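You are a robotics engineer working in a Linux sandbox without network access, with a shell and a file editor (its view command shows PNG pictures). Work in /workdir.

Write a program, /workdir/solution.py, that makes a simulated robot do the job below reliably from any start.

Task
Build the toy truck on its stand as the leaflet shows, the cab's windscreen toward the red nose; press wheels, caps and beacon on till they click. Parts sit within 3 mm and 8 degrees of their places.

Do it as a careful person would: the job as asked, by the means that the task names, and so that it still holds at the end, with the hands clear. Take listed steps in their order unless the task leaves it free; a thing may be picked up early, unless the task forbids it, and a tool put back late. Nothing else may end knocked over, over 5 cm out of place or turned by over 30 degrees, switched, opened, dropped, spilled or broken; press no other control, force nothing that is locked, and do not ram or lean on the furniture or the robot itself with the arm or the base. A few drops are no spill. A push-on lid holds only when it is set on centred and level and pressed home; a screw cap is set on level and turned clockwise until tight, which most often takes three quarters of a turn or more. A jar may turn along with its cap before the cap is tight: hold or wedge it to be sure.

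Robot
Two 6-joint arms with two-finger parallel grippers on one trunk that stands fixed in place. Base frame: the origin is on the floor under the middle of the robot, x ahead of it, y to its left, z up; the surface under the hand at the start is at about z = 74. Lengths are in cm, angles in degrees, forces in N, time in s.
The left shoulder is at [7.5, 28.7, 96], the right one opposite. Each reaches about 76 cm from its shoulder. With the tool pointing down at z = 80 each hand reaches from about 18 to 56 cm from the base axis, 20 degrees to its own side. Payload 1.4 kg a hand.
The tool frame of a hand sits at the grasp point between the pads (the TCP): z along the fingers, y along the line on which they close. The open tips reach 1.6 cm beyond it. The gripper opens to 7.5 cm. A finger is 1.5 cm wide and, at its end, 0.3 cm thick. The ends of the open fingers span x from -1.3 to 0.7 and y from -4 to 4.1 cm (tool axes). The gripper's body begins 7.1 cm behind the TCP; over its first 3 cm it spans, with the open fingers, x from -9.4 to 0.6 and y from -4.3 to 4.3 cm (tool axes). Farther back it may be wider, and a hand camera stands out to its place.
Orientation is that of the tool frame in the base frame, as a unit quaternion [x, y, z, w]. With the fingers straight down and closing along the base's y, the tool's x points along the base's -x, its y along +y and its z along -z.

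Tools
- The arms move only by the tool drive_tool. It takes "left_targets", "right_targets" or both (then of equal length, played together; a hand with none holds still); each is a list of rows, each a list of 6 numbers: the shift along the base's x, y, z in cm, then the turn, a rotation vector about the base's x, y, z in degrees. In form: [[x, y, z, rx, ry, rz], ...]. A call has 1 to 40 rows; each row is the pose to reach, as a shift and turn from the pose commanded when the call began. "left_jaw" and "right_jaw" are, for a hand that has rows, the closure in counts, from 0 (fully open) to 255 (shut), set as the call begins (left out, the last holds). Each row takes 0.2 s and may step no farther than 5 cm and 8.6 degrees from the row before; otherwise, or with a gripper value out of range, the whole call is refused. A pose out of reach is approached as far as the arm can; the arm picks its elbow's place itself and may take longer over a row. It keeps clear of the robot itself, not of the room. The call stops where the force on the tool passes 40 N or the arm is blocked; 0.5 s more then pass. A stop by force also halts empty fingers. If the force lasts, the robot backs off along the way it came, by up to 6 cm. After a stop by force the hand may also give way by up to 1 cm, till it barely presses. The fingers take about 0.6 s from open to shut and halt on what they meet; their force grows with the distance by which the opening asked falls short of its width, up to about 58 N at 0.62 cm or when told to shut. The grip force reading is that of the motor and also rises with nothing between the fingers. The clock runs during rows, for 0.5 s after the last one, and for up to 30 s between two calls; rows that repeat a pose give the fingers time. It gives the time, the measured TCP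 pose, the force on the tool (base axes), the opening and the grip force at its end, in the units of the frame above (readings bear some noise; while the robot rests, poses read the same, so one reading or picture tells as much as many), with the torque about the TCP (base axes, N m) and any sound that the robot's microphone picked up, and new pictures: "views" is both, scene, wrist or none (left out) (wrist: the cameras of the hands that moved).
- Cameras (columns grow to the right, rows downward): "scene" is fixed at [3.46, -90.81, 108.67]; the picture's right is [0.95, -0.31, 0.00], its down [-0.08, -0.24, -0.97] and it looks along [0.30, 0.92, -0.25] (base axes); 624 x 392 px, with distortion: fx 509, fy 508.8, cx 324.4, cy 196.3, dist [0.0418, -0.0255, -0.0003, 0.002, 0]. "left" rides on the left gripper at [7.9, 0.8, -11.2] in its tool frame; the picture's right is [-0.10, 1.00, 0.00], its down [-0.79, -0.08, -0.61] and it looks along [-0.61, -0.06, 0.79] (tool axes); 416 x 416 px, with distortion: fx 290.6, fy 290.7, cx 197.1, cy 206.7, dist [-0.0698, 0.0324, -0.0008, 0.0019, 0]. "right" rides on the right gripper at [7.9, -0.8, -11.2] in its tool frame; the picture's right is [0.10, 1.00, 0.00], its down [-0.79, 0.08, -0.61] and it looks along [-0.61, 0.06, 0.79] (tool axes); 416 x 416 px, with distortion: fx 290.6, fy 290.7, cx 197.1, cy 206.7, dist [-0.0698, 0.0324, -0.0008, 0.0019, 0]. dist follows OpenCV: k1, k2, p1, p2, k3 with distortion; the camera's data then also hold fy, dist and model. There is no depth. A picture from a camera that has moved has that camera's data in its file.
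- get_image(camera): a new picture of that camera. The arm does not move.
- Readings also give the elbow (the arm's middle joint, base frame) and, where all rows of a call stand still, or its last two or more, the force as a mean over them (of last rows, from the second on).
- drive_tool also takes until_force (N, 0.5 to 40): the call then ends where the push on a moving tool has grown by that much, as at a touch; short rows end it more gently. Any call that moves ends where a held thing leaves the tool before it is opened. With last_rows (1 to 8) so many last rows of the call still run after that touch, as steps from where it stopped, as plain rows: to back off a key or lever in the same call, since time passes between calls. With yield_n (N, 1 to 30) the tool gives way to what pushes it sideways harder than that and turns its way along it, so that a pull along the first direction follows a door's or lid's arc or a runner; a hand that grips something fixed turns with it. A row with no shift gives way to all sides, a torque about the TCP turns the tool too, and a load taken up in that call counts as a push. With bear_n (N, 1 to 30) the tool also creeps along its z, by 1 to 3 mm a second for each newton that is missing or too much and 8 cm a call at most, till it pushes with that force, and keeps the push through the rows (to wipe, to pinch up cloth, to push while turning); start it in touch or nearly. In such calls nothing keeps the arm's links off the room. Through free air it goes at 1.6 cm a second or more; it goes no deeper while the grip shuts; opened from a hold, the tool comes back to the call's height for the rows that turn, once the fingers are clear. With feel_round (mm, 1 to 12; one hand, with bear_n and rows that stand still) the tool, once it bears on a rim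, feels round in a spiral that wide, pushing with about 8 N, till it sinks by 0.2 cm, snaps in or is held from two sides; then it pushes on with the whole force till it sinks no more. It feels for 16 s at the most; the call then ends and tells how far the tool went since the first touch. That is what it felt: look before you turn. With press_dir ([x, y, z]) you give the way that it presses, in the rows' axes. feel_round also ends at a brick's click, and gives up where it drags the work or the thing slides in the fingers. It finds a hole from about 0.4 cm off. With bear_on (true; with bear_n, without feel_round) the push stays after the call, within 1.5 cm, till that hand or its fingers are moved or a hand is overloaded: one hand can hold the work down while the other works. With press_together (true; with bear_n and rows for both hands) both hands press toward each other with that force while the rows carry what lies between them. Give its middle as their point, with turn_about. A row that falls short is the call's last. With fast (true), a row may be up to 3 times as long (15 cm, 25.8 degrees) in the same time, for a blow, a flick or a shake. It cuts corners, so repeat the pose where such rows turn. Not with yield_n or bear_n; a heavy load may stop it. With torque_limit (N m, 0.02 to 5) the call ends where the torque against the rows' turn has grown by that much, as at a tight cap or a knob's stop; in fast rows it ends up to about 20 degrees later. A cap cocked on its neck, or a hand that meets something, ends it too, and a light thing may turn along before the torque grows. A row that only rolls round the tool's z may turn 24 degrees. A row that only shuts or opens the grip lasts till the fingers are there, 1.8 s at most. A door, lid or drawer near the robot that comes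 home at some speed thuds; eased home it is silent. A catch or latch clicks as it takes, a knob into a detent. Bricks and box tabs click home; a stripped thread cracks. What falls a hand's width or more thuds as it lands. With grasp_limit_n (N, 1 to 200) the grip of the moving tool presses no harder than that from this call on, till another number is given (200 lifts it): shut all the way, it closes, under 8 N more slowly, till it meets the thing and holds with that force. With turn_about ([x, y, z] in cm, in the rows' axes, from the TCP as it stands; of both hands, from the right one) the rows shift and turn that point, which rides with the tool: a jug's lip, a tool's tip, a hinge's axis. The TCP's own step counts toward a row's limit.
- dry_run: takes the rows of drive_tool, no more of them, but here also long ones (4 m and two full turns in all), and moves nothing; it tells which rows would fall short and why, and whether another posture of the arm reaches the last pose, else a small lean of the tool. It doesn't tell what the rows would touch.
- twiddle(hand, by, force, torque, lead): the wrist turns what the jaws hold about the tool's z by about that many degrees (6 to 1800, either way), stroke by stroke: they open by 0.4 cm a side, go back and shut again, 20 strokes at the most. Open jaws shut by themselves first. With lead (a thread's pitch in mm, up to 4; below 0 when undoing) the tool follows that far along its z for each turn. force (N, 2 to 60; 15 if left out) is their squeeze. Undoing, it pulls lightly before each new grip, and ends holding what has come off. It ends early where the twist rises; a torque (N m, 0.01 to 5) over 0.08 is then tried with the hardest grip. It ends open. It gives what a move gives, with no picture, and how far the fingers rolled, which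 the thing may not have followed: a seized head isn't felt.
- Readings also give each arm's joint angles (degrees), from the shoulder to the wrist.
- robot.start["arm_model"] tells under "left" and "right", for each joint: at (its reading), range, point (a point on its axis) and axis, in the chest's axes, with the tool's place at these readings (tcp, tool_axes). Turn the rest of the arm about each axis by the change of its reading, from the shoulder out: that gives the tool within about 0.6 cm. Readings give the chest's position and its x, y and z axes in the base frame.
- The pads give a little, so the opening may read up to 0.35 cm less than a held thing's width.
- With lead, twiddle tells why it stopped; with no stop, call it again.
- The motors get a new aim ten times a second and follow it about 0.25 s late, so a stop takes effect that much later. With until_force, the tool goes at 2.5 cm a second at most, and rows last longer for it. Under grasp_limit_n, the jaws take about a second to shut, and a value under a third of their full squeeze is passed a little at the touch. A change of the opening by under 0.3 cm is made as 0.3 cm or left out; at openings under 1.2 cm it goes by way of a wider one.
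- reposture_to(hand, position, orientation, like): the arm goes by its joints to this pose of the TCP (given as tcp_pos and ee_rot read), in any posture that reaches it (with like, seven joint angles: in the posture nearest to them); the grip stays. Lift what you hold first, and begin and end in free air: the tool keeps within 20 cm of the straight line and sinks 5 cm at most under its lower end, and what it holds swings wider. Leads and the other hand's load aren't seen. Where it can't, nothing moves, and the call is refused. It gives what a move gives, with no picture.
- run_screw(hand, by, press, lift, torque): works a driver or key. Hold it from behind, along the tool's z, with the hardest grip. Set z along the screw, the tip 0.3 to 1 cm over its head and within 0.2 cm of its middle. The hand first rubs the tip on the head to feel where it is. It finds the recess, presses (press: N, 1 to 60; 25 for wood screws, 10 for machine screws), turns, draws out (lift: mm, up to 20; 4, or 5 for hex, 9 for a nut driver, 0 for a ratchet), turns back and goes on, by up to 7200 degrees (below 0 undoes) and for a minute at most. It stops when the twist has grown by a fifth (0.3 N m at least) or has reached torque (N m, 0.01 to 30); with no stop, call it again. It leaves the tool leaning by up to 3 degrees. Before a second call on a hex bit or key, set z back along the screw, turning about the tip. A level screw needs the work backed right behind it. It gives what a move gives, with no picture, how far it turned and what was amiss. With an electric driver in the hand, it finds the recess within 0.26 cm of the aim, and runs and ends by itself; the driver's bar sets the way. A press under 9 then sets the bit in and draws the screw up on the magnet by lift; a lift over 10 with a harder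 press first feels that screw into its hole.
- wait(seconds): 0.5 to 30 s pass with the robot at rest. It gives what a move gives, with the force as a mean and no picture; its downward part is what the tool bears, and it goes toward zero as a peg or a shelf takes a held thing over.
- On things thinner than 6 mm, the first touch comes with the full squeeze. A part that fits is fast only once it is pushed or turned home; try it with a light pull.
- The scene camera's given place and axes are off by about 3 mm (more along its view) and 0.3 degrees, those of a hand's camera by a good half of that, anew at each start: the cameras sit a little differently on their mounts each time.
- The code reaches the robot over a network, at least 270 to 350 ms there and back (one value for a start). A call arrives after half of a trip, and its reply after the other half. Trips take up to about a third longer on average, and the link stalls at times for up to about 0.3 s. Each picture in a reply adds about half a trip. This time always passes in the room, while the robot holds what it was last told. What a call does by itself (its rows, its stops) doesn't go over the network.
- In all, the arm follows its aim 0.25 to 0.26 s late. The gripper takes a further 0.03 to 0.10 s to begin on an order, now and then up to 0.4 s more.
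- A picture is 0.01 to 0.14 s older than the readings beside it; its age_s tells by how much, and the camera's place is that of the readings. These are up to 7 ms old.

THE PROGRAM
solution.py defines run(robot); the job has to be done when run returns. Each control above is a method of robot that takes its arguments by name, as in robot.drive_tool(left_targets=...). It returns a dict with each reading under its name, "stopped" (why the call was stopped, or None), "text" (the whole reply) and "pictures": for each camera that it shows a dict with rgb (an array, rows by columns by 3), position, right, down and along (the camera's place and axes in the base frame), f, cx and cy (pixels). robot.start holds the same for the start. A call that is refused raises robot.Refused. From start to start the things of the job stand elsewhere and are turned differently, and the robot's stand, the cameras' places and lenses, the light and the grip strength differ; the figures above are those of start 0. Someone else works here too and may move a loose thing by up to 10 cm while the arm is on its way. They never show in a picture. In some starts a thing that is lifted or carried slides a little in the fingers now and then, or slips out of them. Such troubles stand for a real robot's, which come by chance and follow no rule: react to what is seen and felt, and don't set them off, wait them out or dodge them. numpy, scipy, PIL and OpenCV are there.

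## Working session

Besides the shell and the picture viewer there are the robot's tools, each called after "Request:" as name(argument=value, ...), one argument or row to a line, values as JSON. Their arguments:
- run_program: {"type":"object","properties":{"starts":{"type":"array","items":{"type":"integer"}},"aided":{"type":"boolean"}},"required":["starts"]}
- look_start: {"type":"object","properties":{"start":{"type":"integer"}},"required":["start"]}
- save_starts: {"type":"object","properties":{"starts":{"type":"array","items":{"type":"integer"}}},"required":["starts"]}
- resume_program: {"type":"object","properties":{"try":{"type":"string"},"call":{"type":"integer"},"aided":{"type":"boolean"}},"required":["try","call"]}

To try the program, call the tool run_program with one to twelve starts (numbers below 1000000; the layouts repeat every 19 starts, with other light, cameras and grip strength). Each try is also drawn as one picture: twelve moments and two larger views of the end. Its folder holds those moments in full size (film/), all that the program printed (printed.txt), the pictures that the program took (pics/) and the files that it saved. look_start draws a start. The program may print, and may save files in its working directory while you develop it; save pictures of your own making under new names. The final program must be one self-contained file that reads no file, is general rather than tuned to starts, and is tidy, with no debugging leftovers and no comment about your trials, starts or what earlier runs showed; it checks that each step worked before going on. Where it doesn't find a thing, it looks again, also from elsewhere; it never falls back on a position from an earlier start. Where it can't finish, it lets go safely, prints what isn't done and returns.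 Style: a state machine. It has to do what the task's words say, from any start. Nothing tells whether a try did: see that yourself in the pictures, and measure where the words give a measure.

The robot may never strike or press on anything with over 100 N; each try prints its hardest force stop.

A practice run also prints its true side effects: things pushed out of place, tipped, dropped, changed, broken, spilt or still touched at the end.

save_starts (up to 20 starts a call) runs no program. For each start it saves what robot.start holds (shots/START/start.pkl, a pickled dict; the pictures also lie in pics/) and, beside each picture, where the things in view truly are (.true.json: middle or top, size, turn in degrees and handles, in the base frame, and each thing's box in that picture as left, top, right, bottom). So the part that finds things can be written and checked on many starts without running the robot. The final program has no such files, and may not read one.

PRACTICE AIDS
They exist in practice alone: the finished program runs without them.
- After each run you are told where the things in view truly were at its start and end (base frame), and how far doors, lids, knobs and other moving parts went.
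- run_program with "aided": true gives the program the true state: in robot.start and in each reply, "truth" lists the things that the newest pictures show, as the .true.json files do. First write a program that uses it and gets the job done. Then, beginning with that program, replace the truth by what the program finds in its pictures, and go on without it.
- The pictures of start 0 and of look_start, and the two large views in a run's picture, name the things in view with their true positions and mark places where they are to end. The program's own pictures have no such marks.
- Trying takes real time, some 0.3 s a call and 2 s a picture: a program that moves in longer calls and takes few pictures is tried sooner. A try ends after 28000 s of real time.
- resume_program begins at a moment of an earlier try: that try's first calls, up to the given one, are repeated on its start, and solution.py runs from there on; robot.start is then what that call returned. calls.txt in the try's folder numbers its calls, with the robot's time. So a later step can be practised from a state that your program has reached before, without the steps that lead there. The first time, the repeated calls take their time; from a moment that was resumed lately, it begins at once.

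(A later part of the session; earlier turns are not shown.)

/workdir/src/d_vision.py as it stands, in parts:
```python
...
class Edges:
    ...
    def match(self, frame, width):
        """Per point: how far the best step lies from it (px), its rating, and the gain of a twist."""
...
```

Request:
run_program(
  starts=[12,7,3,18,8,5],
)

```text
start 12: the program ran to its end; ended at 2492 s after 900 calls; force stops 0; side effects: none; picture: runs/015_start12/film.png
truly, at the start (base frame, cm): drive motor middle [60.3, 25.2, 75.6], turned 100.0 degrees; drive motor middle [31.7, 31.7, 75.6], turned -3.0 degrees; drive motor middle [50.0, 24.1, 76.7], turned -164.0 degrees; drive motor middle [55.8, 13.2, 76.7], turned 40.0 degrees; spacer middle [30.3, 8.2, 76.2], turned 134.0 degrees; spacer middle [54.8, -33.3, 76.2], turned 133.0 degrees; spacer middle [29.4, -42.4, 75.1], turned 133.0 degrees; spacer middle [41.5, -38.3, 75.1], turned 106.0 degrees; truck deck middle [34.0, -3.5, 76.6], turned -91.0 degrees; truck cab middle [50.3, -25.8, 77.3], turned 158.0 degrees; battery pack middle [54.7, -19.0, 75.9], turned 132.0 degrees; bottle cap wheel middle [32.9, 23.2, 75.9], turned -52.0 degrees; bottle cap wheel middle [29.2, 14.7, 75.9], turned -31.0 degrees; bottle cap wheel middle [49.9, 33.3, 74.8], turned 168.0 degrees; bottle cap wheel middle [40.7, 13.1, 75.9], turned -179.0 degrees; post cap middle [41.1, -19.1, 75.8], turned 28.0 degrees
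truly, at the end (base frame, cm): drive motor middle [50.3, -7.8, 78.2], turned 88.0 degrees; drive motor middle [50.5, 0.6, 78.2], turned -91.0 degrees; drive motor middle [43.7, -7.6, 78.2], turned 88.0 degrees; drive motor middle [44.7, 0.7, 79.0], turned -98.0 degrees; spacer middle [29.6, 8.0, 76.2], turned 134.0 degrees; spacer middle [54.5, -33.1, 76.2], turned 134.0 degrees; spacer middle [29.4, -42.4, 75.1], turned 133.0 degrees; spacer middle [41.5, -38.3, 75.1], turned 106.0 degrees; truck deck middle [31.5, -3.8, 76.6], turned -73.0 degrees; truck cab middle [49.9, -25.7, 77.3], turned 159.0 degrees; battery pack middle [54.2, -18.8, 75.9], turned 134.0 degrees; bottle cap wheel middle [51.8, -9.8, 78.2], turned -92.0 degrees; bottle cap wheel middle [42.2, -9.5, 78.2], turned -93.0 degrees; bottle cap wheel middle [49.8, 34.1, 74.8], turned 169.0 degrees; bottle cap wheel middle [49.9, 34.1, 76.4], turned 128.0 degrees; post cap middle [40.6, -19.2, 75.8], turned 29.0 degrees
Setback: the wheel did not click.
Setback: the wheel does not sit in its place.
Setback: the wheel does not sit in its place.
Setback: the wheel does not go in.
Setback: the wheel does not sit in its place.
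Setback: the wheel is not to be seen clearly.
Setback: the left hand cannot reach that far.
Setback: the wheel is not to be seen clearly.
Setback: the wheel is not to be seen clearly.
Setback: the wheel is not to be seen clearly.
Setback: the wheel is not to be seen clearly.
Setback: the wheel is not to be seen clearly.
^^^^^^^^^^^^^^^^^^
  File "solution.py", line 1559, in play
    self.take(self.robot.drive_tool(**arguments))
              ~~~~~~~~~~~~~~~~~~~~~^^^^^^^^^^^^^
  File "solution.py", line 2474, in call
    if s.n>=s.limit or os.path.exists('/workdir/STOP'): raise RuntimeError('dev limit')
                                                        ^^^^^^^^^^^^^^^^^^^^^^^^^^^^^^^
RuntimeError: dev limit

calls 900 real 2493 cpu 346

start 7: the program ran to its end; ended at 1829 s after 649 calls; force stops 2, the hardest at 40 N; side effects: none; picture: runs/015_start7/film.png
truly, at the start (base frame, cm): drive motor middle [44.8, 28.2, 76.7], turned -83.0 degrees; drive motor middle [37.5, 16.3, 76.7], turned -147.0 degrees; drive motor middle [26.3, 38.8, 75.6], turned 91.0 degrees; drive motor middle [45.2, 19.5, 76.7], turned -85.0 degrees; spacer middle [30.9, -15.2, 76.2], turned 141.0 degrees; spacer middle [32.1, -33.2, 75.1], turned -65.0 degrees; spacer middle [20.8, -33.9, 75.1], turned 102.0 degrees; truck deck middle [24.0, 1.5, 76.6], turned -91.0 degrees; truck cab middle [36.5, -16.5, 77.3], turned -174.0 degrees; battery pack middle [44.9, -16.2, 75.9], turned -89.0 degrees; bottle cap wheel middle [18.7, 35.2, 75.9], turned 147.0 degrees; bottle cap wheel middle [20.8, 18.3, 75.9], turned -107.0 degrees; bottle cap wheel middle [38.3, 38.8, 74.8], turned -149.0 degrees; bottle cap wheel middle [38.6, 27.0, 75.9], turned -28.0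 degrees; post cap middle [33.5, -21.5, 75.8], turned -132.0 degrees; post cap middle [40.6, -16.3, 75.8], turned 179.0 degrees
truly, at the end (base frame, cm): drive motor middle [34.6, 5.6, 78.2], turned -88.0 degrees; drive motor middle [41.2, 5.8, 78.2], turned -88.0 degrees; drive motor middle [41.5, -2.6, 78.2], turned 92.0 degrees; drive motor middle [34.9, -2.8, 78.2], turned 92.0 degrees; spacer middle [30.9, -15.2, 76.2], turned 141.0 degrees; spacer middle [32.1, -33.2, 75.1], turned -65.0 degrees; spacer middle [20.8, -33.9, 75.1], turned 102.0 degrees; truck deck middle [24.0, 1.5, 76.6], turned -91.0 degrees; truck cab middle [36.5, -16.5, 77.3], turned -174.0 degrees; battery pack middle [44.9, -16.2, 75.9], turned -89.0 degrees; bottle cap wheel middle [18.7, 35.2, 75.9], turned 147.0 degrees; bottle cap wheel middle [42.6, 7.9, 78.2], turned 92.0 degrees; bottle cap wheel middle [43.1, -4.6, 78.2], turned 92.0 degrees; bottle cap wheel middle [33.4, -4.9, 78.2], turned -88.0 degrees; post cap middle [33.5, -21.5, 75.8], turned -132.0 degrees; post cap middle [40.6, -16.3, 75.8], turned 179.0 degrees
Setback: the motor does not go in.
Setback: the motor does not go in.
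Setback: the motor does not go in.
Setback: the wheel is not to be seen clearly.
Setback: the wheel is not to be seen clearly.
Setback: the wheel is not to be seen clearly.
Setback: the wheel is not to be seen clearly.
Setback: the left hand was held up on its way.
Not done: 1 of 4, wheel.
Not done: 4 of 4, spacer.
Not done: 1 of 1, deck.
Not done: 4 of 4, cap.
Not done: 1 of 1, battery.
Not done: 1 of 1, cab.
Not done: 1 of 1, beacon.
calls 649 real 1820 cpu 175

start 3: the program ran to its end; ended at 1232 s after 414 calls; force stops 0; side effects: none; picture: runs/015_start3/film.png
truly, at the start (base frame, cm): drive motor middle [46.8, 33.3, 76.7], turned 156.0 degrees; drive motor middle [45.2, 17.8, 76.7], turned -173.0 degrees; drive motor middle [41.0, 39.1, 75.6], turned 28.0 degrees; drive motor middle [29.1, 20.9, 76.7], turned -98.0 degrees; spacer middle [44.9, -23.4, 76.2], turned -4.0 degrees; spacer middle [43.7, -19.7, 76.2], turned -149.0 degrees; spacer middle [33.0, -34.2, 75.1], turned 130.0 degrees; spacer middle [25.7, -29.5, 76.2], turned -63.0 degrees; truck deck middle [24.0, 1.5, 76.6], turned -91.0 degrees; truck cab middle [33.0, -19.7, 77.3], turned 115.0 degrees; battery pack middle [47.9, -11.1, 75.9], turned -66.0 degrees; bottle cap wheel middle [24.2, 38.6, 74.8], turned 0.0 degrees; bottle cap wheel middle [22.4, 16.2, 75.9], turned 75.0 degrees; bottle cap wheel middle [31.1, 34.4, 75.9], turned -70.0 degrees; bottle cap wheel middle [21.1, 31.4, 75.9], turned -26.0 degrees; post cap middle [36.0, -14.0, 75.8], turned 86.0 degrees
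truly, at the end (base frame, cm): drive motor middle [41.4, 5.1, 78.5], turned -89.0 degrees; drive motor middle [35.5, -3.4, 79.2], turned 91.0 degrees; drive motor middle [34.9, 4.9, 78.3], turned -89.0 degrees; drive motor middle [41.6, -3.2, 78.7], turned 91.0 degrees; spacer middle [44.9, -23.4, 76.2], turned -4.0 degrees; spacer middle [43.7, -19.7, 76.2], turned -149.0 degrees; spacer middle [33.0, -34.2, 75.1], turned 130.0 degrees; spacer middle [25.7, -29.5, 76.2], turned -63.0 degrees; truck deck middle [24.0, 1.5, 76.6], turned -91.0 degrees; truck cab middle [33.0, -19.7, 77.3], turned 115.0 degrees; battery pack middle [47.9, -11.1, 75.9], turned -66.0 degrees; bottle cap wheel middle [43.2, -5.2, 78.8], turned -89.0 degrees; bottle cap wheel middle [42.9, 7.2, 78.6], turned -99.0 degrees; bottle cap wheel middle [33.4, 7.0, 78.2], turned 86.0 degrees; bottle cap wheel middle [33.7, -4.6, 77.2], turned -88.0 degrees; post cap middle [36.0, -14.0, 75.8], turned 86.0 degrees
Setback: the motor slipped out of the fingers.
Setback: the fingers missed the wheel.
Setback: the wheel is not to be seen clearly.
Setback: the wheel did not click.
Setback: the wheel does not sit in its place.
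Setback: the wheel did not click.
Setback: the wheel does not sit in its place.
Setback: the wheel did not click.
Setback: the wheel did not click.
Setback: the wheel did not click.
Setback: the wheel did not click.
Setback: the wheel did not click.
Setback: the wheel did not click.
Setback: the wheel did not click.
Setback: the wheel did not click.
Setback: the wheel did not click.
Setback: the wheel did not click.
Not done: 1 of 4, wheel.
Not done: 4 of 4, spacer.
Not done: 1 of 1, deck.
Not done: 4 of 4, cap.
Not done: 1 of 1, battery.
Not done: 1 of 1, cab.
Not done: 1 of 1, beacon.
calls 414 real 1224 cpu 144

start 18: the program ran to its end; ended at 1034 s after 347 calls; force stops 0; side effects: none; picture: runs/015_start18/film.png
truly, at the start (base frame, cm): drive motor middle [33.7, 29.5, 75.6], turned 28.0 degrees; drive motor middle [43.9, 9.5, 76.7], turned -94.0 degrees; drive motor middle [56.6, 19.0, 75.6], turned -54.0 degrees; drive motor middle [50.2, 9.5, 76.7], turned -85.0 degrees; spacer middle [53.4, -18.4, 76.2], turned -18.0 degrees; spacer middle [41.4, -31.8, 76.2], turned 21.0 degrees; spacer middle [23.9, -44.8, 75.1], turned -9.0 degrees; truck deck middle [29.0, -8.5, 76.6], turned -91.0 degrees; truck cab middle [39.5, -24.1, 77.3], turned 65.0 degrees; battery pack middle [28.4, -27.0, 75.9], turned -68.0 degrees; bottle cap wheel middle [27.8, 21.9, 75.9], turned 98.0 degrees; bottle cap wheel middle [38.4, 7.1, 75.9], turned 173.0 degrees; bottle cap wheel middle [49.1, 29.6, 74.8], turned 177.0 degrees; bottle cap wheel middle [37.9, 16.8, 75.9], turned 127.0 degrees; post cap middle [48.4, -27.5, 75.8], turned 3.0 degrees; post cap middle [41.9, -43.6, 74.7], turned -160.0 degrees
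truly, at the end (base frame, cm): drive motor middle [39.7, -4.3, 78.2], turned -92.0 degrees; drive motor middle [39.6, -12.6, 78.2], turned 89.0 degrees; drive motor middle [56.6, 19.0, 75.6], turned -54.0 degrees; drive motor middle [46.3, -4.4, 78.2], turned -91.0 degrees; spacer middle [53.4, -18.4, 76.2], turned -18.0 degrees; spacer middle [41.4, -31.8, 76.2], turned 21.0 degrees; spacer middle [23.9, -44.8, 75.1], turned -9.0 degrees; truck deck middle [29.0, -8.5, 76.6], turned -91.0 degrees; truck cab middle [39.5, -24.1, 77.3], turned 65.0 degrees; battery pack middle [28.4, -27.0, 75.9], turned -68.0 degrees; bottle cap wheel middle [27.8, 21.9, 75.9], turned 98.0 degrees; bottle cap wheel middle [39.0, 7.2, 75.9], turned 174.0 degrees; bottle cap wheel middle [49.1, 29.6, 74.8], turned 177.0 degrees; bottle cap wheel middle [37.9, 16.8, 75.9], turned 127.0 degrees; post cap middle [48.4, -27.5, 75.8], turned 3.0 degrees; post cap middle [41.9, -43.6, 74.7], turned -160.0 degrees
Setback: the motor does not go in.
Setback: the left hand was held up on its way.
Not done: 1 of 4, motor.
Not done: 4 of 4, wheel.
Not done: 4 of 4, spacer.
Not done: 1 of 1, deck.
Not done: 4 of 4, cap.
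Not done: 1 of 1, battery.
Not done: 1 of 1, cab.
Not done: 1 of 1, beacon.
calls 347 real 986 cpu 127

start 8: the program ran to its end; ended at 1737 s after 677 calls; force stops 8, the hardest at 45 N; side effects: truck motor4 is still touched; picture: runs/015_start8/film.png
truly, at the start (base frame, cm): drive motor middle [50.2, 34.7, 75.6], turned 13.0 degrees; drive motor middle [29.7, 15.4, 76.7], turned 148.0 degrees; drive motor middle [40.5, 26.0, 76.7], turned 78.0 degrees; drive motor middle [55.2, 14.5, 76.7], turned -85.0 degrees; spacer middle [54.0, -35.5, 76.2], turned 113.0 degrees; spacer middle [32.4, -19.8, 76.2], turned -67.0 degrees; spacer middle [38.2, -40.1, 75.1], turned 164.0 degrees; spacer middle [47.3, -26.8, 76.2], turned 53.0 degrees; truck deck middle [34.0, -3.5, 76.6], turned -91.0 degrees; truck cab middle [53.5, -20.1, 77.3], turned 89.0 degrees; battery pack middle [42.5, -22.8, 75.9], turned -104.0 degrees; bottle cap wheel middle [33.7, 31.3, 75.6], turned -45.0 degrees; bottle cap wheel middle [30.0, 22.2, 75.9], turned -78.0 degrees; bottle cap wheel middle [60.7, 30.7, 74.8], turned -169.0 degrees; bottle cap wheel middle [42.9, 15.7, 75.9], turned 4.0 degrees; post cap middle [36.3, -23.4, 75.8], turned 31.0 degrees
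truly, at the end (base frame, cm): drive motor middle [38.8, -1.0, 76.2], turned -80.0 degrees; drive motor middle [50.6, -4.9, 78.5], turned 143.0 degrees; drive motor middle [35.8, 29.3, 76.5], turned -46.0 degrees; drive motor middle [44.7, 0.7, 79.1], turned -91.0 degrees; spacer middle [54.0, -35.5, 76.2], turned 113.0 degrees; spacer middle [32.4, -19.8, 76.2], turned -67.0 degrees; spacer middle [38.2, -40.1, 75.1], turned 164.0 degrees; spacer middle [47.3, -26.8, 76.2], turned 53.0 degrees; truck deck middle [34.0, -3.5, 76.6], turned -91.0 degrees; truck cab middle [53.5, -20.1, 77.3], turned 89.0 degrees; battery pack middle [42.5, -22.8, 75.9], turned -104.0 degrees; bottle cap wheel middle [32.0, 32.9, 74.8], turned -56.0 degrees; bottle cap wheel middle [30.0, 22.2, 75.9], turned -78.0 degrees; bottle cap wheel middle [60.7, 30.7, 74.8], turned -169.0 degrees; bottle cap wheel middle [42.9, 15.7, 75.9], turned 3.0 degrees; post cap middle [36.3, -23.4, 75.8], turned 31.0 degrees
Setback: the motor does not sit in its place.
Setback: the left hand was held up.
Setback: the left hand was held up.
Setback: the left hand was held up.
Setback: the left hand was held up.
Setback: the left hand was held up.
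Setback: the left hand cannot reach that far.
Setback: the left hand was held up.
Setback: the left hand was held up.
Setback: the left hand was held up.
Setback: the motor does not go in.
Setback: the motor does not go in.
Setback: the motor does not go in.
Setback: the motor does not go in.
Setback: the motor does not go in.
Setback: the motor does not go in.
calls 677 real 2558 cpu 294

start 5: the program ran to its end; ended at 1222 s after 425 calls; force stops 0; side effects: none; picture: runs/015_start5/film.png
truly, at the start (base frame, cm): drive motor middle [49.8, 39.8, 75.6], turned -157.0 degrees; drive motor middle [46.6, 16.1, 76.7], turned -176.0 degrees; drive motor middle [40.2, 32.9, 76.7], turned -107.0 degrees; drive motor middle [60.3, 19.3, 76.7], turned 64.0 degrees; spacer middle [38.0, 13.9, 76.2], turned -69.0 degrees; spacer middle [35.6, -11.5, 76.2], turned 48.0 degrees; spacer middle [34.2, -29.1, 76.2], turned -142.0 degrees; spacer middle [38.8, -32.3, 76.2], turned 31.0 degrees; truck deck middle [39.0, 1.5, 76.6], turned -91.0 degrees; truck cab middle [51.7, -18.6, 77.3], turned -174.0 degrees; battery pack middle [44.9, -19.2, 75.9], turned 36.0 degrees; bottle cap wheel middle [33.0, 32.8, 75.7], turned 123.0 degrees; bottle cap wheel middle [35.1, 23.4, 75.9], turned -72.0 degrees; bottle cap wheel middle [49.6, 30.2, 75.9], turned -7.0 degrees; bottle cap wheel middle [45.8, 21.0, 75.9], turned -90.0 degrees; post cap middle [35.4, -19.6, 75.8], turned -67.0 degrees
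truly, at the end (base frame, cm): drive motor middle [49.7, -2.6, 78.2], turned 89.0 degrees; drive motor middle [56.3, 5.6, 78.2], turned -90.0 degrees; drive motor middle [56.3, -2.6, 78.2], turned 90.0 degrees; drive motor middle [49.7, 5.6, 78.2], turned -90.0 degrees; spacer middle [51.1, -6.9, 78.2], turned 98.0 degrees; spacer middle [54.9, -6.9, 78.2], turned -30.0 degrees; spacer middle [49.4, -7.5, 77.7], turned -12.0 degrees; truck deck middle [39.0, 1.5, 76.6], turned -91.0 degrees; truck cab middle [51.7, -18.6, 77.3], turned -174.0 degrees; battery pack middle [44.9, -19.2, 75.9], turned 36.0 degrees; bottle cap wheel middle [48.2, 7.7, 78.2], turned 90.0 degrees; bottle cap wheel middle [57.8, -4.7, 78.2], turned 90.0 degrees; bottle cap wheel middle [57.8, 7.7, 78.2], turned 90.0 degrees; bottle cap wheel middle [48.2, -4.6, 78.2], turned -91.0 degrees; post cap middle [35.4, -19.6, 75.8], turned -67.0 degrees; post cap middle [57.5, -32.2, 75.8], turned -112.0 degrees
Setback: the wheel is not to be seen clearly.
Setback: the left hand cannot reach that far.
Setback: the spacer does not sit in its place.
Setback: the spacer does not sit in its place.
Setback: no way to take the spacer.
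Setback: no way to take the spacer.
Setback: no way to take the spacer.
Setback: no way to take the spacer.
Setback: the spacer is not to be seen clearly.
Setback: the spacer is not to be seen clearly.
Setback: no way to take the spacer.
Setback: the spacer is not to be seen clearly.
Setback: no way to take the spacer.
Setback: no way to take the spacer.
Setback: no way to take the spacer.
Setback: no way to take the spacer.
Not done: 1 of 4, spacer.
Not done: 1 of 1, deck.
Not done: 4 of 4, cap.
Not done: 1 of 1, battery.
Not done: 1 of 1, cab.
Not done: 1 of 1, beacon.
calls 425 real 1094 cpu 127
```

```bash
cd /workdir; cat > nn.sh <<'EOF'
#!/bin/bash
# nn.sh run from to [width]
awk -v a=$2 -v b=$3 '{ if (match($0,/[#@][0-9]+/)) n=substr($0,RSTART+1,RLENGTH-1)+0; if (n>=a && n<=b) print }' runs/$1/notes.txt | grep -vE '^(choose|release|plan|recover|bring|insert|check|pick) @' | grep -vE "${5:-^  #[0-9]+ [lr] }" | sed -E 's/ +/ /g; s/\[ /[/g; s/ \]/]/g' | cut -c1-${4:-170}
EOF
chmod +x nn.sh; ./nn.sh 015_start12 29 330 | grep -v "I in\|I jaws #[0-9]* [0-9.]* $\|^study\|relocate.*False"
```

```text
 move motor left w 6.3 cost 3.3 z [0.41 -0.49 -0.77] [0.2 0.54 -0.82] from [55.9 14.3 75.9] to [40. 27.3 76.5] rest
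put_down @35 motor left
 move motor left w 1.86 cost 0.4 z [0.16 -0.1 -0.98] [0. -0.17 -0.98] from [40. 27.2 76.1] to [45.5 1.6 78.2] seat
 relocate motor True
 I mouth motor #49 off [-0.08 0.03 0.88] ang [0.2 0.1 0.1] F [2. 2. 1.] w 1.81 
 I adv #50 off [0.05 0.05 0.05] ang [0.3 -0.1 -0.] F [1. 0. 1.] w 1.81 
 I sits motor #52 off [-0.07 -0.01 -0.01] ang [-0.1 1.4 -0.2] F [0. 1. -1.] w 2.42 
 move motor left w 6.3 cost 2.4 z [0.14 -0.54 -0.83] [0.82 0. -0.57] from [50.2 25.2 76.] to [45.5 -6.7 78.2] seat
 I mouth motor #61 off [0.02 -0.03 0.73] ang [-0.4 0.4 -0.1] F [-0. 2. 2.] w 6.21 
 I adv #62 off [0.18 0.35 0.38] ang [1. -1.1 0.1] F [-2. -1. 4.] w 6.21 
 I adv #63 off [-0.27 -0.02 0.9] ang [0.1 0.1 0.2] F [2. 1. -3.] w 6.21 
 I mouth motor #68 off [0.18 -0.05 0.95] ang [0.1 0.1 -0.2] F [-2. -2. -0.] w 6.21 
 I adv #69 off [0.22 0.25 0.35] ang [0.9 -0.9 0.] F [0. -0. 3.] w 6.21 
 I adv #70 off [-0.15 0. 0.97] ang [0.2 0.1 0.1] F [1. 1. -2.] w 6.21 
 I mouth motor #73 off [-0.02 0.14 0.92] ang [-0. 0.1 -0.2] F [-0. -1. 1.] w 6.21 
 I adv #74 off [0.04 0.21 -0.08] ang [0.2 -0. -0.1] F [-2. -1. 2.] w 6.21 
 I sits motor #76 off [-0.01 0.07 -0.02] ang [-0.1 -0.1 0.7] F [-2. -1. -1.] w 6.80 
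 move motor left w 6.3 cost 4.6 z [0.58 0.12 -0.81] [0. -0.64 -0.77] from [60.6 26.3 74.8] to [53.6 27.5 76.5] rest
put_down @82 motor left
 move motor left w 1.86 cost 1.6 z [0.62 0. -0.78] [0. -0.64 -0.77] from [53.5 27.6 76.3] to [50.8 -6.6 78.2] seat
 I mouth motor #96 off [-0.03 0.07 0.92] ang [0. 0.2 -0.] F [-3. -4. 0.] w 1.79 
 I adv #97 off [0.02 0.03 0.06] ang [0.1 0.1 -0.1] F [-0. 0. 1.] w 1.79 
 I sits motor #99 off [-0.05 0.02 0.] ang [1.2 0.4 -0.1] F [-0. -0. -2.] w 2.38 
 move motor left w 6.3 cost 4.5 z [0.02 0.62 -0.79] [-0. -0.64 -0.77] from [31.7 32.7 74.8] to [43.1 26. 76.5] rest
put_down @105 motor left
 move motor left w 1.86 cost 0.7 z [0.43 -0.01 -0.9] [0. -0.42 -0.91] from [43. 25.9 76.2] to [50.8 1.7 78.2] seat
 I mouth motor #121 off [-0.03 0.05 1.04] ang [0.4 -0.2 -0.2] F [1. 2. 1.] w 1.79 
 I adv #122 off [-0.01 0.03 0.01] ang [0.4 -0.4 -0.2] F [2. 3. 5.] w 1.79 
 I sits motor #124 off [-0. 0.06 -0.03] ang [0.4 0.9 -0.3] F [0. 0. -2.] w 2.38 
 move wheel left w 4.2 cost 1.9 z [-0.54 -0.18 -0.83] [0.81 -0.01 -0.58] from [32.9 24.1 75.9] to [43.2 3.7 78.2] seat
 relocate wheel True
 relocate wheel True
 relocate wheel True
 I mouth wheel #136 off [-0.09 -0.06 1.08] ang 1.9 F [1. -1. 2.] w 4.06 
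 I adv #137 off [0.04 0.53 0.43] ang 2.1 F [3. -4. 9.] w 4.06 
 I adv #138 off [-0.05 0.24 1.57] ang 1.0 F [-2. 2. -2.] w 4.06 
 I mouth wheel #143 off [-0.06 0.01 1.22] ang 0.5 F [2. -2. 2.] w 4.06 
 I adv #144 off [0.18 0.63 0.59] ang 2.5 F [1. -5. 8.] w 4.06 
 I adv #145 off [0.18 0.37 1.65] ang 1.3 F [-2. 2. -2.] w 4.06 
 I mouth wheel #148 off [-0.07 0.07 1.16] ang 0.7 F [1. -2. 1.] w 4.06 
 I adv #149 off [0.19 0.76 0.6] ang 2.8 F [3. -5. 10.] w 4.06 
 I adv #150 off [0.17 0.42 1.6] ang 1.0 F [-1. 2. -3.] w 4.06 
 I mouth wheel #155 off [-0.02 -0.26 1.09] ang 0.2 F [0. -1. 1.] w 4.06 
 I adv #156 off [0.05 0.05 0.03] ang 0.8 F [3. -8. 11.] w 4.06 
 I adv #157 off [0.03 0.05 0.07] ang 1.0 F [-0. -8. 6.] w 4.06 
 I sits wheel #159 off [-0. 0.09 0.2] ang 6.9 F [-0. 1. 0.] w 4.77 
squeeze @159 wheel left
 SETBACK @165 squeeze: the wheel did not click
 SETBACK @169 check: the wheel does not sit in its place
 move wheel left w 4.2 cost 2.5 z [-0.41 -0.41 -0.82] [0.81 0. -0.58] from [40.8 14. 75.9] to [43.2 3.7 78.2] seat
 relocate wheel True
 relocate wheel True
 relocate wheel True
 I mouth wheel #181 off [-0.29 -0.58 0.62] ang 1.7 F [2. -9. 3.] w 4.05 
 I adv #182 off [-0.08 -0.28 0.12] ang 0.6 F [3. -28. 19.] w 4.05 
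 I adv #183 off [-0.17 -0.39 0.16] ang 0.9 F [2. -21. 14.] w 4.05 
 SETBACK @188 check: the wheel does not sit in its place
 move wheel left w 4.2 cost 2.6 z [-0.44 0.25 -0.86] [0.87 0.01 -0.5] from [29.2 15.5 75.9] to [43.3 -8.8 78.2] seat
 I mouth wheel #200 off [-0.06 -0.05 1.2] ang 0.1 F [-2. 1. 1.] w 4.08 
 I adv #201 off [0.23 -0.4 0.39] ang 1.9 F [-3. 3. 10.] w 4.08 
 I adv #202 off [-0.02 -0.23 1.41] ang 1.0 F [3. -0. -1.] w 4.08 
 I mouth wheel #206 off [0.06 -0. 1.16] ang 0.0 F [-1. 1. 2.] w 4.08 
 I adv #207 off [-0.02 -0.08 -0.24] ang 0.7 F [-4. 3. 7.] w 4.08 
 I adv #208 off [0.01 -0.08 -0.22] ang 0.7 F [-4. 2. 6.] w 4.08 
 I sits wheel #210 off [-0.02 0.02 0.17] ang 0.5 F [-1. -1. -1.] w 4.78 
squeeze @210 wheel left
 I jaws #215 3.82 heard: snap
 I sits wheel #218 off [-0.01 0. 0.07] ang 0.2 F [-1. 1. -2.] w 4.93 
 move wheel left w 4.2 cost 2.1 z [0.02 -0.57 -0.82] [0.81 0.01 -0.59] from [49.9 34.4 74.8] to [43.1 3.8 78.2] seat
 relocate wheel True
 I mouth wheel #231 off [0.3 0.29 1.24] ang 0.4 F [4. -5. -5.] w 4.06 
 I adv #232 off [0.29 0.67 0.43] ang 2.6 F [1. -12. 1.] w 4.06 
 I adv #233 off [0.24 0.54 1.39] ang 0.4 F [0. 0. -11.] w 4.06 
 I mouth wheel #238 off [-0.11 0.34 1.93] ang 1.9 F [2. -5. 3.] w 4.06 
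 I adv #239 off [0.01 0.65 0.88] ang 3.3 F [2. -13. 10.] w 4.06 
 I adv #240 off [-0.08 0.52 1.82] ang 1.4 F [-2. -1. -2.] w 4.06 
 I mouth wheel #245 off [0.27 0.57 1.79] ang 1.8 F [-0. -7. 5.] w 4.06 
 I adv #246 off [0.46 0.72 1.23] ang 4.6 F [-0. -18. 13.] w 4.06 
 I adv #247 off [0.22 0.57 1.78] ang 1.3 F [-1. -1. -2.] w 4.06 
 I mouth wheel #252 off [0.5 0.6 1.83] ang 1.8 F [1. -1. 1.] w 4.06 
 I adv #253 off [0.56 0.73 1.19] ang 4.2 F [1. -12. 9.] w 4.06 
 I adv #254 off [0.46 0.63 2.07] ang 1.7 F [-2. -0. -2.] w 4.06 
 I mouth wheel #259 off [0.68 0.64 1.84] ang 2.2 F [2. -2. 3.] w 4.06 
 I adv #260 off [0.85 0.82 1.33] ang 4.8 F [2. -16. 14.] w 4.06 
 I adv #261 off [0.52 0.68 1.7] ang 1.6 F [-2. -1. -2.] w 4.06 
 I mouth wheel #266 off [0.52 0.68 1.89] ang 1.9 F [3. -6. 3.] w 4.06 
 I adv #267 off [0.65 0.79 1.32] ang 4.7 F [0. -17. 13.] w 4.06 
 I adv #268 off [0.32 0.64 1.75] ang 1.3 F [-3. 0. -3.] w 4.06 
 I mouth wheel #273 off [0.5 0.7 1.53] ang 1.3 F [3. -6. 4.] w 4.06 
 I adv #274 off [0.63 0.85 1.02] ang 3.9 F [1. -20. 15.] w 4.06 
 I adv #275 off [0.27 0.71 1.41] ang 0.6 F [-2. -2. -2.] w 4.06 
 I mouth wheel #280 off [0.42 0.51 1.78] ang 2.0 F [2. -0. 2.] w 4.06 
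 I adv #281 off [0.64 0.94 1.38] ang 5.2 F [2. -9. 10.] w 4.06 
 I adv #282 off [0.41 0.92 2.02] ang 2.7 F [-3. -1. -2.] w 4.06 
 I mouth wheel #287 off [0.45 0.93 1.66] ang 1.7 F [3. 0. 2.] w 4.06 
 I adv #288 off [0.55 1.06 1.16] ang 4.9 F [2. -12. 12.] w 4.06 
 I adv #289 off [0.29 0.97 1.72] ang 1.7 F [-1. -1. -3.] w 4.06 
 I mouth wheel #294 off [0.24 0.89 1.84] ang 1.7 F [1. 0. 1.] w 4.06 
 I adv #295 off [0.42 1.15 1.39] ang 5.5 F [1. -9. 9.] w 4.06 
 I adv #296 off [0.31 1.09 2.01] ang 2.5 F [-1. 0. -3.] w 4.06 
 I mouth wheel #301 off [0.58 0.99 1.58] ang 1.4 F [2. 1. 2.] w 4.06 
 I adv #302 off [0.68 1.42 1.36] ang 5.1 F [2. -9. 11.] w 4.06 
 I adv #303 off [0.34 1.3 2.07] ang 2.7 F [-2. -0. -2.] w 4.06 
 I mouth wheel #308 off [0.01 0.88 1.46] ang 1.6 F [2. -0. 1.] w 4.06 
 I adv #309 off [0.27 1.35 1.1] ang 5.1 F [3. -5. 9.] w 4.06 
 I adv #310 off [0.02 1.23 1.73] ang 2.7 F [-2. 0. -2.] w 4.06 
 SETBACK @310 insert: the wheel does not go in
put_down @311 wheel left
 I adv #313 off [30.57 1.05 -7.14] ang 71.6 F [4. -16. 6.] w 4.06 
search @315 wheel left
 move wheel left w 4.2 cost 4.7 z [-0.33 -0.38 -0.87] [-0. -0.87 -0.5] from [34.9 6. 75.9] to [40.1 19.9 77.3] rest
put_down @322 wheel left
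 move wheel right w 4.2 cost 0.6 z [0. 0.58 -0.82] [0.36 0. -0.93] from [39.4 20.3 77.2] to [43.2 4.1 78.4] seat
```

```bash
cd /workdir; export OMP_NUM_THREADS=1; ./nn.sh 015_start12 131 170 150 XXX | grep -E '^ #' | tr '\n' ';' | sed -E 's/(cha|mat|lea|dec|spa|cap|bat|cab|bea):[^ ;]*//g; s/ +/ /g' | cut -c1-2500; python3 show.py 015_start12 3 1.25 - +136 +155 +159 +162 +165 +169
```

```text
 #131 l mot:0.46/32/1 mot:0.14/1/0! mot:0.55/32/5 whe:0.38/16/1! whe:0.58/15/4; #132 l mot:0.57/35/1 mot:0.51/27/1 whe:0.42/14/0 whe:0.63/15/0; #133 l mot:0.54/34/1 mot:0.42/4/1! mot:0.55/28/0 whe:0.39/11/0! whe:0.63/14/0; #134 l mot:0.44/28/0 mot:0.49/24/1 whe:0.40/15/0 whe:0.64/16/1; #135 l mot:0.36/22/0! mot:0.47/24/0 whe:0.42/14/0 whe:0.62/15/0; #136 l mot:0.40/25/0! mot:0.54/28/0 whe:0.38/14/0! whe:0.60/15/0; #139 l mot:0.45/33/0 mot:0.16/1/1! mot:0.57/28/0 whe:0.46/17/0 whe:0.67/17/0; #140 l mot:0.57/38/1 mot:0.56/28/1 whe:0.47/16/0 whe:0.64/15/1; #141 l mot:0.55/35/0 mot:0.65/8/6 mot:0.53/27/1 whe:0.49/16/0 whe:0.60/15/1; #142 l mot:0.53/39/0 mot:0.51/26/0 whe:0.47/16/0 whe:0.64/15/0; #143 l mot:0.54/35/0 mot:0.79/8/1 mot:0.51/26/0 whe:0.50/19/0 whe:0.61/16/0; #146 l mot:0.57/41/0 mot:0.60/8/0 mot:0.63/29/0 mot:0.16/2/0! whe:0.41/12/0 whe:0.63/15/0; #147 l mot:0.58/37/0 mot:0.65/6/1 mot:0.54/27/0 mot:0.37/7/0! whe:0.41/12/0 whe:0.63/16/0; #148 l mot:0.55/35/0 mot:0.79/7/0 mot:0.59/30/0 whe:0.49/17/0 whe:0.60/15/0; #151 l mot:0.56/39/0 mot:0.56/28/0 whe:0.46/16/0 whe:0.61/15/0; #152 l mot:0.58/38/0 mot:0.53/28/0 whe:0.44/15/0 whe:0.61/15/0; #153 l mot:0.53/34/0 mot:0.73/7/0 mot:0.57/29/0 whe:0.47/17/0 whe:0.62/16/0; #154 l mot:0.58/40/0 mot:0.65/6/0 mot:0.50/25/0 whe:0.44/15/0 whe:0.66/17/1; #155 l mot:0.55/36/0 mot:0.50/26/0 whe:0.46/18/0 whe:0.59/15/0; #159 l mot:0.57/33/1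 mot:0.41/15/3 mot:0.49/34/1 mot:0.60/36/0 whe:0.45/24/8 whe:0.48/10/4; #160 l mot:0.32/18/1! mot:0.67/66/5 mot:0.66/49/9 whe:0.53/28/10 ; #161 l mot:0.24/4/0! mot:0.56/58/0 mot:0.61/45/2 whe:0.04/1/0! ; #165 l mot:0.18/7/1! mot:0.63/59/7 mot:0.53/37/34 whe:0.02/0/0! ; #167 l mot:0.61/58/2 mot:0.64/54/6 mot:0.49/45/6 mot:0.83/50/5 whe:0.02/0/0! whe:0.61/29/1; #168 l mot:0.58/57/1 mot:0.70/62/2 mot:0.56/51/1 mot:0.43/23/0 whe:0.08/3/0! whe:0.64/41/0; #169 l mot:0.60/18/0 mot:0.69/57/1 mot:0.65/39/0 mot:0.54/26/1 whe:0.01/0/0! whe:0.74/13/0; #170 l mot:0.56/19/0 mot:0.70/47/1 mot:0.60/40/0 mot:0.42/21/1 whe:0.01/0/0! whe:0.72/28/0;Traceback (most recent call last):
  File "/workdir/show.py", line 11, in <module>
    pics=log[n-first][2]['pictures']; h=h or list(pics)[0]; p=dict(pics[h]); p['rgb']=cv2.imdecode(p['rgb'],1)
                                             ~~~~~~~~~~^^^
IndexError: list index out of range
```

View /workdir/v/a.png

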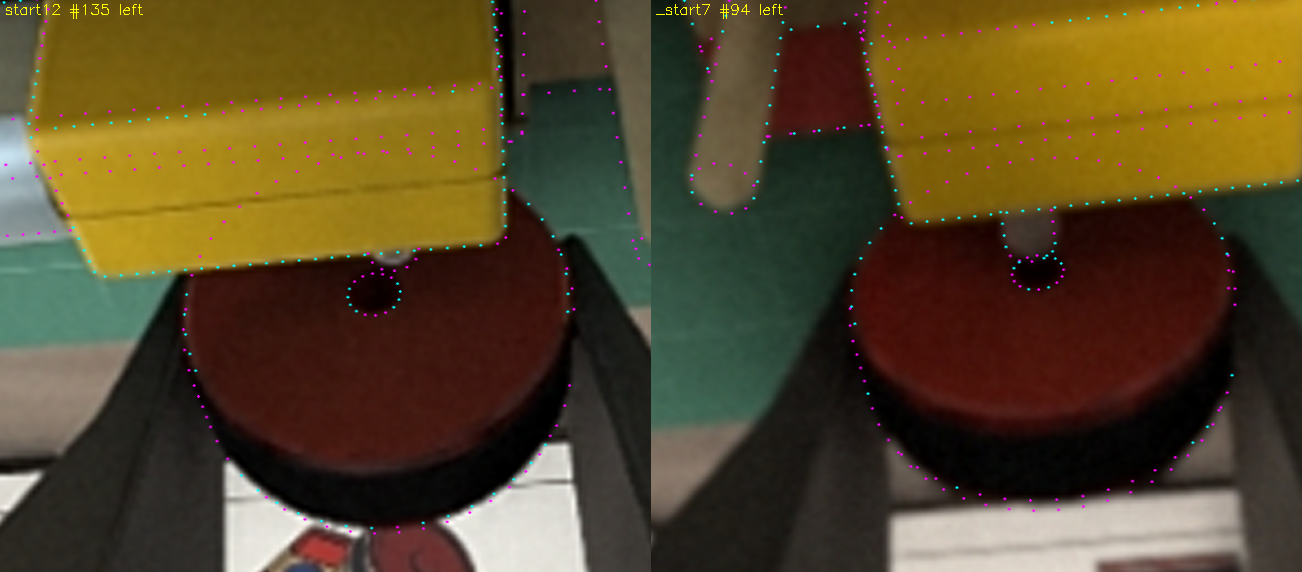

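```bash
cd /workdir; export OMP_NUM_THREADS=1; sed -i "s/pics=log\[n-first\]\[2\]\['pictures'\]; h=/\n    while not log[n-first][2]['pictures']: n+=1\n    pics=log[n-first][2]['pictures']; h=/" show.py; sed -i '/^    $/d' show.py; python3 show.py 015_start12 3 1.1 - +136 155 +159 +160 +161 167
```

```text
(no output)
```

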